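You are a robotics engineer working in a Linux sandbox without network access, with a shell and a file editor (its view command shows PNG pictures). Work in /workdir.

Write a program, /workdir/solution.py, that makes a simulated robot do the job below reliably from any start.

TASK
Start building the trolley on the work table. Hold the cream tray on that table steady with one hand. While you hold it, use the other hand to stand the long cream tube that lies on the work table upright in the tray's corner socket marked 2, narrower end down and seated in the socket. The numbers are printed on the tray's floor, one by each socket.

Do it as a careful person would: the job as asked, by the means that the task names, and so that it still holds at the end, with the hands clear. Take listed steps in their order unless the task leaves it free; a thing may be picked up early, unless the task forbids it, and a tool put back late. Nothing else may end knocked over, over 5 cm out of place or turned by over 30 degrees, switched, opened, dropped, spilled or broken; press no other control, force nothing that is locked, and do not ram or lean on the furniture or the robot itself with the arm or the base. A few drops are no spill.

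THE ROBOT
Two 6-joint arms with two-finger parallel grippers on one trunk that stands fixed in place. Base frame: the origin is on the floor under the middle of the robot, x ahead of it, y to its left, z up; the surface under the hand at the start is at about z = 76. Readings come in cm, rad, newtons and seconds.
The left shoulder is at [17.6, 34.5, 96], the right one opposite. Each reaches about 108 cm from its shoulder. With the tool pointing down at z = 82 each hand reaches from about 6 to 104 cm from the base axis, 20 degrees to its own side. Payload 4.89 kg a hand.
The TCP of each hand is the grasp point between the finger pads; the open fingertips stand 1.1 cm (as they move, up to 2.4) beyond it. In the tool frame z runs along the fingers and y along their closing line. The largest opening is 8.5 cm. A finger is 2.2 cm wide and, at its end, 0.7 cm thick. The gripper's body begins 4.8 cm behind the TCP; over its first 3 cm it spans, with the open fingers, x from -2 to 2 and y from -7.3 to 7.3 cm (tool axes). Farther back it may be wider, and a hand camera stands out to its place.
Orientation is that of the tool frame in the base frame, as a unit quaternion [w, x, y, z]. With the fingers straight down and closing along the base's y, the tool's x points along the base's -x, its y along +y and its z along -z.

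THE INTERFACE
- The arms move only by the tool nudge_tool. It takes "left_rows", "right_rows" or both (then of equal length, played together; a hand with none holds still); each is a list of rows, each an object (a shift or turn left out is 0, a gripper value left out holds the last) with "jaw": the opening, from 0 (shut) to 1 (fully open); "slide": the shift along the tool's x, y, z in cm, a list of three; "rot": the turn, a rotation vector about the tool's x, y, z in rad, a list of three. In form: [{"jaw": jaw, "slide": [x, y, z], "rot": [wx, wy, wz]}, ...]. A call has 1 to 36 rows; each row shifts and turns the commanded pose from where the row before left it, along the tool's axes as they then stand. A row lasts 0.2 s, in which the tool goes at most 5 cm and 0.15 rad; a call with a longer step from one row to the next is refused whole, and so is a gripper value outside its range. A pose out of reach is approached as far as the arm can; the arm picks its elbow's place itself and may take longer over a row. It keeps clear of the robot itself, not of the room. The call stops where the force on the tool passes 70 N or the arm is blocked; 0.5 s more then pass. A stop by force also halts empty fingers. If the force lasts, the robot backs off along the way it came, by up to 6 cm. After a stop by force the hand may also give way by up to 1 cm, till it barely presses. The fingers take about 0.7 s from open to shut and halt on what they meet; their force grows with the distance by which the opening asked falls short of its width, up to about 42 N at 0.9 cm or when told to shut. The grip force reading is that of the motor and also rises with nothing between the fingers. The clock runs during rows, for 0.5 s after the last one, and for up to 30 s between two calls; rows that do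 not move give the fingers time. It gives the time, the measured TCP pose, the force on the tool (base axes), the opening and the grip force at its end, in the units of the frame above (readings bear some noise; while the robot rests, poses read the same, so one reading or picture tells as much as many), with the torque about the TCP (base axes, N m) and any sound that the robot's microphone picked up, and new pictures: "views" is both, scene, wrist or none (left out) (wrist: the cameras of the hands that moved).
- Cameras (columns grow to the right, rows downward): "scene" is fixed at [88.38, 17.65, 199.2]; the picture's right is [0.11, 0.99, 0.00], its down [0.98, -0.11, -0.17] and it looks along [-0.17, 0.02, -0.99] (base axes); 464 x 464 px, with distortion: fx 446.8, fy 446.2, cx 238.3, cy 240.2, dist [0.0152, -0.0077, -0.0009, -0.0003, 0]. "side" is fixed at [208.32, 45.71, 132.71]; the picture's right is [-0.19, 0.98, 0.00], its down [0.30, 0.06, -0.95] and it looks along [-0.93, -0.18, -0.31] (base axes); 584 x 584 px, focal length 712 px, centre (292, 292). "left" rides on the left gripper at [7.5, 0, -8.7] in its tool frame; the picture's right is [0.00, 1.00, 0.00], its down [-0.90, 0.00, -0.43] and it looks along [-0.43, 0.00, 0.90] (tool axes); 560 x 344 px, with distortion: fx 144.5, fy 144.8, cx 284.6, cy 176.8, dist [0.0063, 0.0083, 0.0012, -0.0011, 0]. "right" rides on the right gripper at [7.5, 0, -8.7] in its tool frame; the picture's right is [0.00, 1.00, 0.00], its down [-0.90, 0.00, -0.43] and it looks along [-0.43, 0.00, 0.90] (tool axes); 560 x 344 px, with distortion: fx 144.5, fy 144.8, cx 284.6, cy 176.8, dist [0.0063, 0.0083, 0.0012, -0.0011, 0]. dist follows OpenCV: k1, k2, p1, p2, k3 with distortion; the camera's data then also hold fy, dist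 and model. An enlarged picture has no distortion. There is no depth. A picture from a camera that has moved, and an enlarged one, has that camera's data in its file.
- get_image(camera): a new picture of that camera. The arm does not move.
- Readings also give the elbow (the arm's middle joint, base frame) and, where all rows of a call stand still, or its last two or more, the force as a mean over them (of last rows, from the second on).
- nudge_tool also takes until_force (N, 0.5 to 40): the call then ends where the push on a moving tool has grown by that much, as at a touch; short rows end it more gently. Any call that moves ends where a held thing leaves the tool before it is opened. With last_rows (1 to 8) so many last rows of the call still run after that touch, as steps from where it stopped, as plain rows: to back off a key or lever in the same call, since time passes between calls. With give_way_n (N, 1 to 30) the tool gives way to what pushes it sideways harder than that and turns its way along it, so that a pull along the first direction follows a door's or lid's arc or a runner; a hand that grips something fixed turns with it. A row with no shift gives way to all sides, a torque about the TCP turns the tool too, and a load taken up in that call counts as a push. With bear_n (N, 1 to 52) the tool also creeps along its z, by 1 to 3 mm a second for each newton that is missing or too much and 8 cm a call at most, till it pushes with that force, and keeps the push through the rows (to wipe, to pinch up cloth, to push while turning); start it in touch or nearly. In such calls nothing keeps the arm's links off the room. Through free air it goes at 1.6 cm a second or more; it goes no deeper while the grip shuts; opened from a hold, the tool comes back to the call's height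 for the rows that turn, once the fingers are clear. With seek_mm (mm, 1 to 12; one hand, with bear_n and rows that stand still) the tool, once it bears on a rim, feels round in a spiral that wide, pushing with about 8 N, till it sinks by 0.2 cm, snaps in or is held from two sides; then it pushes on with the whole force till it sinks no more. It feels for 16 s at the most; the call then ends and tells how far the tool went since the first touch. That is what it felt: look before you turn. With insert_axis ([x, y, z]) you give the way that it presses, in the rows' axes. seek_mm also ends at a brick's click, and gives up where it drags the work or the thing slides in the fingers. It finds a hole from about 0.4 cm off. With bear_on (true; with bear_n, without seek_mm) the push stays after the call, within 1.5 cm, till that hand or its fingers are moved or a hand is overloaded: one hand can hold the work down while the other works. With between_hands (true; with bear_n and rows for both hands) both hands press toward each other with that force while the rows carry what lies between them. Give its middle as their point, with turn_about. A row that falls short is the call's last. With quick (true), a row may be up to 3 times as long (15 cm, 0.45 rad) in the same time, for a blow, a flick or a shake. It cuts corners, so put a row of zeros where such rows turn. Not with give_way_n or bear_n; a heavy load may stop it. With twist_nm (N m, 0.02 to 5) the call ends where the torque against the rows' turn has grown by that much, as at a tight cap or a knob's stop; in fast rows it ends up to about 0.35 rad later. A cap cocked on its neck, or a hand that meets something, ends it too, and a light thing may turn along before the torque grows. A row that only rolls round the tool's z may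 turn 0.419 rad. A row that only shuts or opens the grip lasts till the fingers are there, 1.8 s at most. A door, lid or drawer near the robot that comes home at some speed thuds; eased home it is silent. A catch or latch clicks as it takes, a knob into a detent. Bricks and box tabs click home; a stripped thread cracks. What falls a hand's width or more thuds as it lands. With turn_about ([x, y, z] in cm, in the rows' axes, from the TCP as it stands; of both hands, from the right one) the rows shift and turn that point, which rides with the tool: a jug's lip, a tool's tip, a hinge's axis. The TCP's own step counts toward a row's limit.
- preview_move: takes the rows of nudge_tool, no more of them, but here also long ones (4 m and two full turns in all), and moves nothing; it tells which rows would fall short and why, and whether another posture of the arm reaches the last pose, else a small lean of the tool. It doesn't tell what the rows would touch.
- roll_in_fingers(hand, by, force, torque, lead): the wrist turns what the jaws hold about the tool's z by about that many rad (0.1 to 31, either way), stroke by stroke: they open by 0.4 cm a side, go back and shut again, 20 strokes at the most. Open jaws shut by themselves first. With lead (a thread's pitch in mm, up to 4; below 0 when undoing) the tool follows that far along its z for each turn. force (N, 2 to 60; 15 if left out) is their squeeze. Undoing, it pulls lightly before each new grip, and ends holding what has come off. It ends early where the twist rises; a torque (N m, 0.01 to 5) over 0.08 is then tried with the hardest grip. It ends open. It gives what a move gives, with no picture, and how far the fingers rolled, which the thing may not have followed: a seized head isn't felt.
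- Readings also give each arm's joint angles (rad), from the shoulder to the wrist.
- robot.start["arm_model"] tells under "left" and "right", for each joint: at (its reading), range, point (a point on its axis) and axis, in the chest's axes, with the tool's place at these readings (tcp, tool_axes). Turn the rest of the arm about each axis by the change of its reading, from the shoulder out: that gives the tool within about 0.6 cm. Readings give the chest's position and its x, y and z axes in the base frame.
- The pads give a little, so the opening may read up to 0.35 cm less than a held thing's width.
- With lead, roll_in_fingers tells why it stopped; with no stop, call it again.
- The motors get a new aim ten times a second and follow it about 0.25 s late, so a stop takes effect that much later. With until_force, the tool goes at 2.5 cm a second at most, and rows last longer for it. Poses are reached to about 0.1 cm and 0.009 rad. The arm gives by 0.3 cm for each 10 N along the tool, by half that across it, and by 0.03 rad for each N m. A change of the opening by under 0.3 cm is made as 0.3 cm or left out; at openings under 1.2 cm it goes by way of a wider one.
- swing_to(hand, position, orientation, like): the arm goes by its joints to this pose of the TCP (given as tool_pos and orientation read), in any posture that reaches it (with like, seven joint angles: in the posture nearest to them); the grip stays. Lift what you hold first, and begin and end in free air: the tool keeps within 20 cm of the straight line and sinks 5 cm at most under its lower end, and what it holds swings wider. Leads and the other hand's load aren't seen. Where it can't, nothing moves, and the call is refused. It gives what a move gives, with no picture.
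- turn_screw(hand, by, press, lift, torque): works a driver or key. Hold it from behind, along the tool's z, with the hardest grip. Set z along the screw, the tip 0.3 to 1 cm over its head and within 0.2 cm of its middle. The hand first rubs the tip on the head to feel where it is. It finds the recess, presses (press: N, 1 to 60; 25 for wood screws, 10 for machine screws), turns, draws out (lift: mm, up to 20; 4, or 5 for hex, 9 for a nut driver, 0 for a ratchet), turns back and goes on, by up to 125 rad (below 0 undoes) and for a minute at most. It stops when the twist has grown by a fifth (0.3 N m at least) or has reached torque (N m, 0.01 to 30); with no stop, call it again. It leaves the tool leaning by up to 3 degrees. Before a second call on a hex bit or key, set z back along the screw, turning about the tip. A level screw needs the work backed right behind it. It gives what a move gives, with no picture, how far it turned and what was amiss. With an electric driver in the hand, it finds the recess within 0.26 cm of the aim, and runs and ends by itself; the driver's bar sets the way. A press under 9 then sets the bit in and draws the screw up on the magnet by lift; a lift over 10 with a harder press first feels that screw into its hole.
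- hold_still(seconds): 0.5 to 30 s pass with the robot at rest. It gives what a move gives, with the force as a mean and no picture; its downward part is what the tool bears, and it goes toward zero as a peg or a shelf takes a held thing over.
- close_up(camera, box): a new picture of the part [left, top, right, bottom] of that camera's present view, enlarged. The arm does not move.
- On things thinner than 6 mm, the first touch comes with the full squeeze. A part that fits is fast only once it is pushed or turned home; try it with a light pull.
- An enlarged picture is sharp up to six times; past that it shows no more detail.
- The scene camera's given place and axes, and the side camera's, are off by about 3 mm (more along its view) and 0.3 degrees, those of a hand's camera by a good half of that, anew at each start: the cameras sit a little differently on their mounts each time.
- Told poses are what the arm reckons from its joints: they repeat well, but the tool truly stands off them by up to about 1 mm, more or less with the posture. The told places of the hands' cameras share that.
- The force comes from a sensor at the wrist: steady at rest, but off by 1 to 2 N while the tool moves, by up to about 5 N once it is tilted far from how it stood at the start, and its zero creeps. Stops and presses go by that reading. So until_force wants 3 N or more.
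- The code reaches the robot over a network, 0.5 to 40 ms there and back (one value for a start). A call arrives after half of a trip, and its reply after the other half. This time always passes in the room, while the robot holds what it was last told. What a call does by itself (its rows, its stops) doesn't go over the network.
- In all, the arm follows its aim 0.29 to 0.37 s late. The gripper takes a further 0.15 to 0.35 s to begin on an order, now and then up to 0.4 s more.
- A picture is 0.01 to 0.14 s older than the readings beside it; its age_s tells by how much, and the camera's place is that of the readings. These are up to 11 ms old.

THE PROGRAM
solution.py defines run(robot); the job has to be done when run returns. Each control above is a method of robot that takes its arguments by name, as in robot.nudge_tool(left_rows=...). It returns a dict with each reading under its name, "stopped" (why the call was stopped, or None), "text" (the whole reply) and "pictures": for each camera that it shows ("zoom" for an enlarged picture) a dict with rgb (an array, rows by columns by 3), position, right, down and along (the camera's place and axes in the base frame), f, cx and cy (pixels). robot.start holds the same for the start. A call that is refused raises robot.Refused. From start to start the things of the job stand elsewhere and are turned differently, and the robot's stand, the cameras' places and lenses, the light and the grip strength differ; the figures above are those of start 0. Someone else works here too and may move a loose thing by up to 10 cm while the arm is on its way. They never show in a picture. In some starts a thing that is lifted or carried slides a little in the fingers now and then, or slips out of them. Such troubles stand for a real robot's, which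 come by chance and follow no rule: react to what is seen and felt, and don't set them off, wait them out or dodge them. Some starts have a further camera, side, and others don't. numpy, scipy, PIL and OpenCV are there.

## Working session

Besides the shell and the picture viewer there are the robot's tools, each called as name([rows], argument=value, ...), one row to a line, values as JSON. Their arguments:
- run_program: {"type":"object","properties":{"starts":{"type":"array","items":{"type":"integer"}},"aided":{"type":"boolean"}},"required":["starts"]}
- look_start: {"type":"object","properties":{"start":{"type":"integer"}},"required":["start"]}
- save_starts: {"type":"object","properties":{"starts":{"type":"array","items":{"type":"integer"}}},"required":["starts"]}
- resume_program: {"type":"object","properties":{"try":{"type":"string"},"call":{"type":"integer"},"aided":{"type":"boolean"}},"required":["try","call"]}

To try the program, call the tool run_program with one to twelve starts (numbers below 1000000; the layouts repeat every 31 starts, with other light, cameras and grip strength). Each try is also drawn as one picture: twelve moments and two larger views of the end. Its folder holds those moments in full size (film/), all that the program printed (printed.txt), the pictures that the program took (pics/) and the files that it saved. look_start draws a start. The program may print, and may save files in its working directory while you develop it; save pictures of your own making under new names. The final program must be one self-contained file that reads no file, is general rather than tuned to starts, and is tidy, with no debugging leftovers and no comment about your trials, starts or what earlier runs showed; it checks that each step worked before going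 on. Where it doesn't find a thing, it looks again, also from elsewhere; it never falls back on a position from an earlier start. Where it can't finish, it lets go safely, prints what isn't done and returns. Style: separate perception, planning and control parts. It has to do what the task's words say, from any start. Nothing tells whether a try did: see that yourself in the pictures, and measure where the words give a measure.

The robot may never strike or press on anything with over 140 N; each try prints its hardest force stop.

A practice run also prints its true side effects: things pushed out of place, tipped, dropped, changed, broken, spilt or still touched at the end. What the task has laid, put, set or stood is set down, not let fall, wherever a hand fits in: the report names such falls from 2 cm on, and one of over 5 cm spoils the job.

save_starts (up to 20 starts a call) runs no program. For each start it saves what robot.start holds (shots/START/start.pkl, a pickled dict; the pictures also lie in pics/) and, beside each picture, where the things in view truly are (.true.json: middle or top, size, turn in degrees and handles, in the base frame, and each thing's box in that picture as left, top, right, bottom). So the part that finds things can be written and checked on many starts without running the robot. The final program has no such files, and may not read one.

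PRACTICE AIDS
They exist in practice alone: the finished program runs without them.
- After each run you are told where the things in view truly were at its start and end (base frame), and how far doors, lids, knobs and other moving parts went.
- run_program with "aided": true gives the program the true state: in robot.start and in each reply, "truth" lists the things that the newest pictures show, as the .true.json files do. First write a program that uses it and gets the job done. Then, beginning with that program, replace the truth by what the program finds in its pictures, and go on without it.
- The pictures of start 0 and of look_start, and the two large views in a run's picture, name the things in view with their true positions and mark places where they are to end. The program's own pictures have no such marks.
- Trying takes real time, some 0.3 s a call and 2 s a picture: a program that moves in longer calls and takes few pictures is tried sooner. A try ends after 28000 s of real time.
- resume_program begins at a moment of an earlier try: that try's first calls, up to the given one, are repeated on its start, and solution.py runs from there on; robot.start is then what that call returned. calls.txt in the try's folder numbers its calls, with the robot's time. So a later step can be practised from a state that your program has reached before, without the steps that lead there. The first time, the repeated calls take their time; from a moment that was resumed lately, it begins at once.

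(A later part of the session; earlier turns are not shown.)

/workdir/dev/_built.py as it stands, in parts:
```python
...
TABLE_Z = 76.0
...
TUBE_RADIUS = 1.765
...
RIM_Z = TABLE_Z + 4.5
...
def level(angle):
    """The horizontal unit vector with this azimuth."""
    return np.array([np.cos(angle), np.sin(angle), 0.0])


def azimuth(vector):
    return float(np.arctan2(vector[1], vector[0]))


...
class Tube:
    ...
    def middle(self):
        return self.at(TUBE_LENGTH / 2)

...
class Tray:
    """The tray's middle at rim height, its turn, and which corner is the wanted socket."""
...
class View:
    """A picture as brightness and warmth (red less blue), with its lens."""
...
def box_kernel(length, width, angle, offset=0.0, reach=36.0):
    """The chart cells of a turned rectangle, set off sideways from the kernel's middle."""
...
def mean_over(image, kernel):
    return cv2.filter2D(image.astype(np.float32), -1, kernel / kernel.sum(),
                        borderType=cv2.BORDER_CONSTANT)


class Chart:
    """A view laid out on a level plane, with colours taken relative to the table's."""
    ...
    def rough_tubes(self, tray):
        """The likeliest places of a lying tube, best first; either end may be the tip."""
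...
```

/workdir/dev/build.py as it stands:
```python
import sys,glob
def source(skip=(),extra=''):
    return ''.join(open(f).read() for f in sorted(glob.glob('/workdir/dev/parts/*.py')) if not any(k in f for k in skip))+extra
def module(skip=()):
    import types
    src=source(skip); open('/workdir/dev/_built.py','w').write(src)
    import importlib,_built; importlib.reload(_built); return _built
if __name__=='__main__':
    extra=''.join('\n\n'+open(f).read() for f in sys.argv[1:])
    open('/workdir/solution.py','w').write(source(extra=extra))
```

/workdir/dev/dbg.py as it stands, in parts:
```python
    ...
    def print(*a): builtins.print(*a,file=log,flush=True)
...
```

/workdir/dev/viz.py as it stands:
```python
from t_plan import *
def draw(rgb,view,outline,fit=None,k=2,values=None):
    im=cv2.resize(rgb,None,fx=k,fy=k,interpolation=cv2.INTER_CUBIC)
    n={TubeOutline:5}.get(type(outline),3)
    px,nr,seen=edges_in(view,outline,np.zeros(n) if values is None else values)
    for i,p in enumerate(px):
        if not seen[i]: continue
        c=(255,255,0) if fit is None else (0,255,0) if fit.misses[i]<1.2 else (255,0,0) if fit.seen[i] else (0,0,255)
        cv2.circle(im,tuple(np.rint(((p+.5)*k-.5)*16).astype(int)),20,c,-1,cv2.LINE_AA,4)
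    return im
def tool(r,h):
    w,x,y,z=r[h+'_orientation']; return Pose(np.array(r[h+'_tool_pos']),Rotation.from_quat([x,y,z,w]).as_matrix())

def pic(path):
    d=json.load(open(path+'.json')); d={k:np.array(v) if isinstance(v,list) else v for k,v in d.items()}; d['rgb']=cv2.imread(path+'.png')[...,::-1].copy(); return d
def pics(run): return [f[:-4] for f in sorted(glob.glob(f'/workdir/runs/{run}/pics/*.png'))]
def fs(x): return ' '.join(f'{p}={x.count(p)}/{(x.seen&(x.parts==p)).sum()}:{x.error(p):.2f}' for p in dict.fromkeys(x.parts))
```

```bash
cd /workdir; grep -n "survey\|find_tube\|find_tray\|lay\b" runs/034_start30/log.txt | cut -c1-200 | head -40; awk '/^survey/{n++} n==3' runs/034_start30/log.txt | head -50 | cut -c1-220
```

```text
4:survey 
8:  find_tray -> Tray([84.43 26.75],135.2,s=[90.34 56.11])
14:  find_tube -> (Tube([ 60.77 -10.83  77.76],[-0.828  0.561  0.   ]), Room)
30:survey 
34:  find_tray -> Tray([84.43 26.75],135.2,s=[90.34 56.11])
40:  find_tube -> (Tube([ 76.67 -11.36  77.76],[0.286 0.958 0.   ]), Room)
58:lay Tube([56.81 -0.65 77.76],[0. 1. 0.])
66:survey 
70:  find_tray -> Tray([84.43 26.75],135.2,s=[90.34 56.11])
76:  find_tube -> (Tube([55.78 -0.61 77.76],[-0.004  1.     0.   ]), Room)
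115:    find_tray -> Tray([84.44 26.74],135.2,s=[90.35 56.11])
118:    lay Tube([67.16 20.05 78.86],[-0.766 -0.643  0.   ])
125:survey 
129:  find_tray -> Tray([84.43 26.75],135.2,s=[90.34 56.11])
133:  find_tube -> None
138:  find_tube -> None
155:  find_tube -> None
171:  find_tube -> None
187:  find_tube -> None
206:  find_tube -> None
216:  find_tube -> None
226:  find_tube -> None
230:survey 
234:  find_tray -> Tray([84.43 26.75],135.2,s=[90.34 56.12])
238:  find_tube -> None
243:  find_tube -> None
261:  find_tube -> None
282:  find_tube -> None
289:  find_tube -> None
308:  find_tube -> None
320:  find_tube -> None
327:  find_tube -> None
331:survey 
335:  find_tray -> Tray([84.43 26.75],135.2,s=[90.33 56.12])
339:  find_tube -> None
344:  find_tube -> None
361:  find_tube -> None
380:  find_tube -> None
401:  find_tube -> None
420:  find_tube -> None
survey 
  # pic 12 scene f=359
    # pic 13 scene f=801
    refine -> Fit(Tray([84.43 26.75],135.2,s=[90.34 56.11]) ring=62/80:0.78 wall=128/128:0.13)
  find_tray -> Tray([84.43 26.75],135.2,s=[90.34 56.11])
    # pic 14 scene f=1276
    refine -> Fit(Tube([55.66 -0.67 77.51],[-0.003  1.     0.003]) body=88/88:0.03 spigot=12/12:0.06 collar=12/12:0.06 tip=11/11:0.09 butt=11/11:0.10)
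    refine -> Fit(Tube([55.65 -0.68 77.48],[-0.003  1.     0.004]) body=88/88:0.02 spigot=12/12:0.06 collar=12/12:0.05 tip=11/11:0.02 butt=11/11:0.07)
    refine -> Fit(Tube([55.65 -0.68 77.48],[-0.003  1.     0.004]) body=88/88:0.02 spigot=12/12:0.06 collar=12/12:0.04 tip=11/11:0.02 butt=11/11:0.07)
    refine -> Fit(Tube([ 55.83 -34.68  77.57],[ 0.003 -1.    -0.003]) body=88/88:0.06 spigot=0/12:2.00 collar=0/12:2.00 tip=11/11:0.08 butt=11/11:0.03)
  find_tube -> (Tube([55.78 -0.61 77.76],[-0.004  1.     0.   ]), Room)
  withdraw 
stand Roles(left,10,0.54) Grip(12.0,30,1,8.5)
  take left Grip(12.0,30,1,8.5)
    | t=73.4 left n=3 [41.42, 61.94, 107.94] F=[0.7, -0.1, 0.0] w=8.52 g=0.0 
    | t=79.2 left n=25 [55.78, -12.58, 87.73] F=[2.3, -0.8, 0.3] w=8.52 g=0.1 
      # pic 15 left f=412
      refine -> Fit(Tube([56.12 -0.33 78.12],[-0.002  1.     0.005]) body=24/24:0.06 spigot=12/12:0.12 collar=0/0:2.00 tip=11/11:0.14 butt=0/0:2.00)
    tube_under -> Tube([56.12 -0.33 77.76],[-0.002  1.     0.   ])
    | t=82.7 left n=11 [56.08, -12.33, 82.31] F=[2.0, -0.3, 1.0] w=8.52 g=0.0 
      # pic 16 left f=312
      refine -> Fit(Tube([56.12 -0.36 78.16],[-0.002  1.     0.001]) body=24/24:0.07 spigot=12/12:0.13 collar=0/0:2.00 tip=11/11:0.18 butt=0/0:2.00)
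    tube_under -> Tube([56.12 -0.36 77.76],[-0.002  1.     0.   ])
    | t=85.6 left n=8 [56.14, -12.41, 78.82] F=[1.9, -0.3, 0.8] w=8.52 g=0.0 
      # pic 17 left f=247
      refine -> Fit(Tube([56.09 -0.36 78.15],[-0.002  1.     0.002]) body=24/24:0.07 spigot=12/12:0.13 collar=0/0:2.00 tip=11/11:0.14 butt=0/0:2.00)
    tube_under -> Tube([56.09 -0.36 77.76],[-0.002  1.     0.   ])
    | t=88.0 left n=3 [56.14, -12.42, 78.83] F=[2.0, -0.6, 1.2] w=3.44 g=23.0 
    | t=90.1 left n=7 [56.15, -12.51, 87.78] F=[1.3, -0.5, -0.3] w=3.44 g=22.6 
  measure_held 
      # pic 18 left f=278
      refine -> Fit(Tube([56.22 -0.41 87.04],[0.001 1.    0.011]) body=24/24:0.09 spigot=12/12:0.15 collar=0/0:2.00 tip=11/11:0.20 butt=0/0:2.00)
    tube_in -> Tube([10.11  0.1   6.69],[0.872 0.004 0.49 ])
  | t=95.5 left n=21 [84.21, 36.67, 88.27] F=[0.9, 0.5, -1.4] w=3.44 g=23.0 
  | t=99.6 left n=17 [77.6, 35.43, 95.61] F=[1.0, -0.2, 0.3] w=3.44 g=22.8 
  | t=101.9 left n=8 [87.64, 47.06, 96.06] F=[1.5, 0.2, 1.1] w=3.44 g=22.8 
  measure_held 
      # pic 19 left f=272
      refine -> Fit(Tube([89.16 50.15 84.54],[ 0.056  0.251 -0.966]) body=24/24:0.16 spigot=12/12:0.25 collar=0/0:2.00 tip=10/11:0.39 butt=0/0:2.00)
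      refine -> Fit(Tube([89.27 50.19 84.45],[ 0.063  0.251 -0.966]) body=24/24:0.21 spigot=12/12:0.50 collar=0/0:2.00 tip=10/11:0.34 butt=0/0:2.00)
    tube_in -> Tube([ 1.003e+01 -1.000e-02  6.820e+00],[0.865 0.003 0.501])
STAGE put back
Trouble: staged.
withdraw 
  | t=103.6 left n=3 [87.62, 47.06, 96.05] F=[1.2, -0.2, 1.0] w=3.44 g=22.7 
  put_back 
    # pic 20 scene f=359
      # pic 21 scene f=801
      refine -> Fit(Tray([84.44 26.74],135.2,s=[90.35 56.11]) ring=61/80:0.78 wall=119/128:0.26)
    find_tray -> Tray([84.44 26.74],135.2,s=[90.35 56.11])
```

```bash
cd /workdir; sed -n 120,160p runs/034_start30/log.txt | cut -c1-220; ls runs/034_start30/pics | sed -n 22,34p
```

```text
      | t=120.8 left n=17 [76.35, 27.88, 80.72] F=[-0.2, 0.7, -1.8] w=3.44 g=23.2 
      | t=122.8 left n=6 [76.39, 27.74, 79.93] F=[0.4, 1.1, -0.1] w=3.44 g=23.0 stopped in row 6 (left hand): the force 
      | t=124.7 left n=3 [76.36, 27.75, 79.91] F=[0.2, 0.4, -0.9] w=8.52 g=0.1 
  | t=126.6 left n=6 [76.34, 27.76, 87.51] F=[-0.6, 0.3, -1.6] w=8.52 g=0.1 
  | t=130.7 left n=17 [41.47, 62.01, 107.98] F=[0.0, 0.4, -0.5] w=8.52 g=0.2 
survey 
  # pic 22 scene f=359
    # pic 23 scene f=801
    refine -> Fit(Tray([84.43 26.75],135.2,s=[90.34 56.11]) ring=61/80:0.79 wall=128/128:0.13)
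  find_tray -> Tray([84.43 26.75],135.2,s=[90.34 56.11])
    # pic 24 scene f=1181
    refine -> Fit(Tube([105.74  26.87  78.86],[0.641 0.767 0.   ]) body=11/88:1.78 spigot=6/12:1.20 collar=6/12:1.16 tip=0/11:2.00 butt=2/11:1.67)
    refine -> Fit(Tube([104.46  24.71  82.97],[0.65  0.721 0.24 ]) body=13/88:1.77 spigot=6/12:1.14 collar=9/12:0.81 tip=0/11:2.00 butt=2/11:1.68)
  find_tube -> None
  # pic 25 scene f=359
    # pic 26 scene f=1181
    refine -> Fit(Tube([105.74  26.87  78.86],[0.641 0.767 0.   ]) body=10/88:1.78 spigot=6/12:1.19 collar=6/12:1.16 tip=0/11:2.00 butt=2/11:1.67)
    refine -> Fit(Tube([104.57  24.9   82.58],[0.65  0.728 0.217]) body=12/88:1.78 spigot=6/12:1.17 collar=9/12:0.96 tip=0/11:2.00 butt=2/11:1.68)
  find_tube -> None
  | t=142.9 left n=16 [64.45, 18.77, 117.97] F=[0.0, 0.2, 0.2] w=8.52 g=0.1 
  # pic 27 left f=144
    # pic 28 left f=656
    refine -> Fit(Tube([99.79 42.67 78.85],[ 0.767  0.642 -0.   ]) body=41/88:1.09 spigot=0/12:2.00 collar=6/12:1.01 tip=8/11:0.89 butt=0/11:2.00)
    refine -> Fit(Tube([100.89  44.52  81.69],[0.728 0.664 0.167]) body=37/88:1.19 spigot=0/12:2.00 collar=6/12:1.01 tip=6/10:1.16 butt=0/11:2.00)
    # pic 29 left f=554
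    refine -> Fit(Tube([90.87 58.94 77.95],[-0.709  0.705  0.001]) body=83/88:0.28 spigot=1/12:1.82 collar=11/12:0.37 tip=8/11:0.65 butt=5/11:1.16)
    refine -> Fit(Tube([90.82 58.89 78.02],[-0.71   0.704  0.002]) body=83/88:0.27 spigot=1/12:1.83 collar=11/12:0.37 tip=8/11:0.64 butt=5/11:1.18)
    refine -> Fit(Tube([90.77 58.85 78.07],[-0.711  0.703  0.003]) body=83/88:0.26 spigot=1/12:1.84 collar=11/12:0.36 tip=8/11:0.64 butt=5/11:1.19)
    refine -> Fit(Tube([114.85  34.85  78.08],[ 0.711 -0.703 -0.003]) body=84/88:0.22 spigot=3/12:1.62 collar=4/12:1.53 tip=5/11:1.15 butt=7/11:0.82)
    # pic 30 left f=794
    refine -> Fit(Tube([104.53  22.94  79.17],[ 0.712  0.702 -0.006]) body=58/88:0.84 spigot=6/12:1.19 collar=7/12:0.77 tip=0/11:1.95 butt=8/11:0.74)
    refine -> Fit(Tube([103.32  23.97  81.07],[0.639 0.762 0.107]) body=47/88:0.97 spigot=2/12:1.61 collar=6/12:1.02 tip=0/11:1.94 butt=7/11:0.95)
    # pic 31 left f=545
    refine -> Fit(Tube([89.9  55.49 78.85],[ 0.707  0.708 -0.   ]) body=44/88:1.01 spigot=1/12:1.69 collar=6/12:1.01 tip=4/11:1.33 butt=0/11:2.00)
    refine -> Fit(Tube([91.96 57.54 79.6 ],[0.706 0.706 0.049]) body=46/88:1.00 spigot=5/12:1.25 collar=6/12:1.01 tip=9/11:0.60 butt=0/11:2.00)
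  find_tube -> None
  | t=150.9 left n=16 [41.19, 61.92, 107.81] F=[0.4, 0.4, 0.2] w=8.52 g=0.1 
  | t=156.0 right n=22 [65.57, 3.53, 118.06] F=[-0.1, -0.2, -1.6] w=8.48 g=0.0 
  # pic 32 right f=144
    # pic 33 right f=552
    refine -> Fit(Tube([56.47 77.04 77.71],[ 1.     0.012 -0.004]) body=40/88:1.16 spigot=0/12:2.00 collar=6/6:0.06 tip=0/11:2.00 butt=0/0:2.00)
019_zoom.png
020_zoom.json
020_zoom.png
024_zoom.json
024_zoom.png
027_zoom.json
027_zoom.png
029_zoom.json
029_zoom.png
041_scene.json
041_scene.png
042_zoom.json
042_zoom.png
```

```bash
cd /workdir/dev; cat t_plan.py | head -30; cat t_rough.py; cat t_rough_lib.py; python - <<'E'
from viz import *
P=pics('034_start30')
print(P[25],P[26],P[27],P[30])
a=pic(P[25]); b=pic(P[26]); 
v=View(a,'scene')
tray=Tray(np.array([84.43,26.75,RIM_Z]),np.radians(135.2))
ch=Chart(v,TABLE_Z+TUBE_RADIUS)
im=np.hstack([cv2.resize(a['rgb'],(700,700)),cv2.resize(b['rgb'],(700,700))])
cv2.imwrite('/tmp/a.png',im[...,::-1])
E
```

```text
import build,time; from common import *
S=build.module(); globals().update({k:v for k,v in vars(S).items() if not k.startswith('_')})
def true_things(t):
    tr=t['base tray']; tu=t['trolley post']
    return Tray(np.array([*tr['centre'][:2],RIM_Z]),np.radians(tr['yaw']),0), lying_tube(tu['centre'],np.radians(tu['yaw']-90))
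if __name__=='__main__':
  for s in range(31):
    d=load(s); P=Planner(d); tray,tube=true_things(truth(s))
    if s==0:
        for h in HANDS:
            A=P.arms[h]; print(A.pose(A.park))
            for k in range(200):
                q=np.random.uniform(A.limits[:,0],A.limits[:,1]); p=A.pose(q); assert abs(np.linalg.det(p.axes)-1)<1e-6
            q=np.array([.3,.2,1.5,1.2,1.1,.7]); print(A.joints(A.pose(q)))
            q=np.array(d[h+'_joint angles'])[REAL_JOINTS]; print(A.pose(q))
    t0=time.time(); line=f'{s:2d}'
    for h in HANDS:
        r=P.roles(tray,h); g=P.grip_cost(h,STANDING_GRIP,tube,tray)
        line+=f' | {h} pick {g if g is None else round(g,2)} '
        if r:
            hp=r.hold.pose(tray); line+=f'cost {r.cost:.2f} facing {np.degrees(r.facing):.0f} hold {hp.place[:2].round()} z {r.hold.local.axes[:,2].round(2)}'
            if g is None:
                free=lambda t: tray.distance_outside(np.array([t.at(k) for k in np.linspace(0,34,8)])).min()>9 and min(t.tip[0],t.at(34)[0])>tube.middle[0]-18
                rl=P.relay(tube,tray,h,free)
                line+=' relay '+(f'{rl[0]} {rl[1].from_tip} {rl[1].lean:.2f} {rl[1].camera_to} d={(rl[2].middle-tube.middle)[:2].round()} {np.degrees(azimuth(rl[2].heading)):.0f}' if rl else 'none')
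    print(line,f'{time.time()-t0:.1f}s')
from viz import *
class Fake:
    def __init__(s,d): s.start=d
    def get_image(s,camera): return s.start
    def close_up(s,camera,box):
        p=dict(s.start['pictures'][camera]); k=2.5
        p['rgb']=cv2.resize(p['rgb'],None,fx=k,fy=k,interpolation=cv2.INTER_CUBIC)
        for n in('f','fy','cx','cy'): p[n]=p.get(n,p['f'])*k
        return {'pictures':{'zoom':p}}
for s in range(40):
    d=load(s); tray,tube=true_things(truth(s)); t0=time.time()
    E=Eyes(Fake(d),lambda h:tool(d,h)); v=E.look('scene'); T=E.find_tray(v,None)
    if T is None: print(s,'no tray'); continue
    sc=np.array([digit_scores(E.close_up('scene',T.corners,1),T,c) for c in range(4)]); t=sc.max(2).sum(0).argmax()
    r=E.find_tube(v,T)
    print(s,(T.socket-tray.socket).round(2),sc[:,t].argmax(1)+1,sc[:,t].max(1).round(2),np.sort(sc[:,t],1)[:,-2].round(2),r and ((r[0].tip-tube.tip).round(2),r[1].around(tube.points()).min().round(1)),f'{time.time()-t0:.1f}')
from viz import *
class Fake:
    def __init__(s,d): s.start=d
    def get_image(s,camera): return s.start
    def close_up(s,camera,box):
        p=dict(s.start['pictures'][camera]); k=2.5
        p['rgb']=cv2.resize(p['rgb'],None,fx=k,fy=k,interpolation=cv2.INTER_CUBIC)
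        for n in('f','fy','cx','cy'): p[n]=p.get(n,p['f'])*k
        return {'pictures':{'zoom':p}}
/workdir/runs/034_start30/pics/076_scene /workdir/runs/034_start30/pics/077_zoom /workdir/runs/034_start30/pics/078_zoom /workdir/runs/034_start30/pics/083_left
```

View /tmp/a.png

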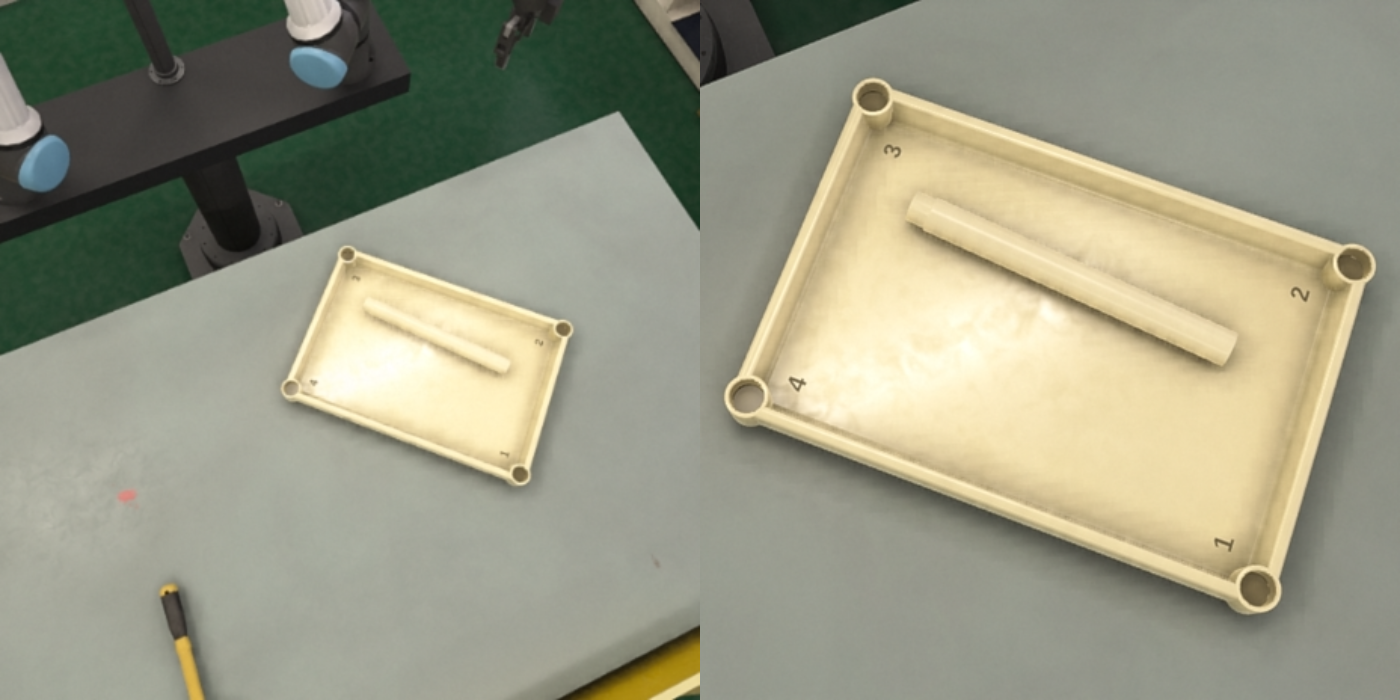

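```bash
cd /workdir/dev; python - <<'E'
from viz import *
P=pics('034_start30')
a=pic(P[25]); b=pic(P[26]); 
tray=Tray(np.array([84.43,26.75,RIM_Z]),np.radians(135.2))
out=[]
for p,c in ((a,'scene'),(b,'scene'),(pic(P[30]),'left')):
    v=View(p,c)
    ch=Chart(v,TABLE_Z+TUBE_RADIUS)
    tone = np.minimum(ch.lightness, 0.9) + 1.5 * ch.warmth
    angle=np.radians(40)
    core = mean_over(tone, box_kernel(3, 2.0, angle, reach=4))
    flanks = [mean_over(tone, box_kernel(3, 0.8, angle, k, reach=4)) for k in (-2.5, 2.5)]
    ridge = np.clip((core - np.maximum(*flanks)) / 0.12, -0.3, 1) * ch.cream
    sl=(slice(90,250),slice(170,330))
    row=[np.clip(x[sl],0,1) for x in (ch.lightness/1.2,ch.warmth*3,ch.cream,(tone-.5),(ridge+.3)/1.3)]
    out.append(np.hstack(row))
    print([(t.middle.round(1),round(np.degrees(azimuth(t.heading)))) for t in ch.rough_tubes(tray)])
    # profile
    m=np.array([80.2,31.0,0]); s=level(angle+np.pi/2)
    for name,im in (('l',ch.lightness),('w',ch.warmth)):
        print(name,[round(float(im[int(round((m+k*s)[0]/.5)),int(round(((m+k*s)[1]+100)/.5))]),2) for k in np.arange(-5,5.1,.5)])
cv2.imwrite('/tmp/a.png',cv2.resize(np.vstack(out)*255,None,fx=2,fy=2,interpolation=cv2.INTER_NEAREST))
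E
```

```text
[(array([95. , 17.5, 77.8]), 51)]
l [0.4, 0.41, 0.4, 0.35, 0.3, 0.21, 0.07, 0.21, 0.21, 0.31, 0.35, 0.36, 0.36, 0.35, 0.31, 0.29, 0.33, 0.31, 0.33, 0.35, 0.35]
w [0.02, -0.01, 0.02, 0.11, 0.15, 0.21, 0.28, 0.27, 0.27, 0.22, 0.15, 0.12, 0.12, 0.14, 0.17, 0.2, 0.18, 0.2, 0.17, 0.16, 0.14]
[(array([79.5, 30.5, 77.8]), 39), (array([74.5, 34. , 77.8]), 45)]
l [0.46, 0.51, 0.5, 0.41, 0.32, 0.15, -0.26, 0.18, 0.18, 0.33, 0.36, 0.4, 0.39, 0.38, 0.34, 0.27, 0.33, 0.32, 0.36, 0.38, 0.38]
w [0.14, 0.05, 0.06, 0.16, 0.2, 0.24, 0.34, 0.33, 0.33, 0.25, 0.23, 0.2, 0.2, 0.21, 0.22, 0.23, 0.22, 0.24, 0.24, 0.23, 0.22]
[(array([85. , 30.5, 77.8]), 42), (array([105. ,  44.5,  77.8]), 135), (array([94.5, 12.5, 77.8]), 45), (array([78. , 42. , 77.8]), 45)]
l [0.29, 0.29, 0.27, 0.23, 0.19, 0.19, 0.25, 0.3, 0.3, 0.33, 0.32, 0.31, 0.23, 0.14, 0.02, 0.09, 0.15, 0.19, 0.26, 0.27, 0.28]
w [0.17, 0.18, 0.21, 0.24, 0.26, 0.26, 0.21, 0.12, 0.12, 0.1, 0.13, 0.15, 0.22, 0.25, 0.28, 0.28, 0.28, 0.26, 0.22, 0.2, 0.19][ WARN:0@5.002] global loadsave.cpp:1063 imwrite_ Unsupported depth image for selected encoder is fallbacked to CV_8U.
```

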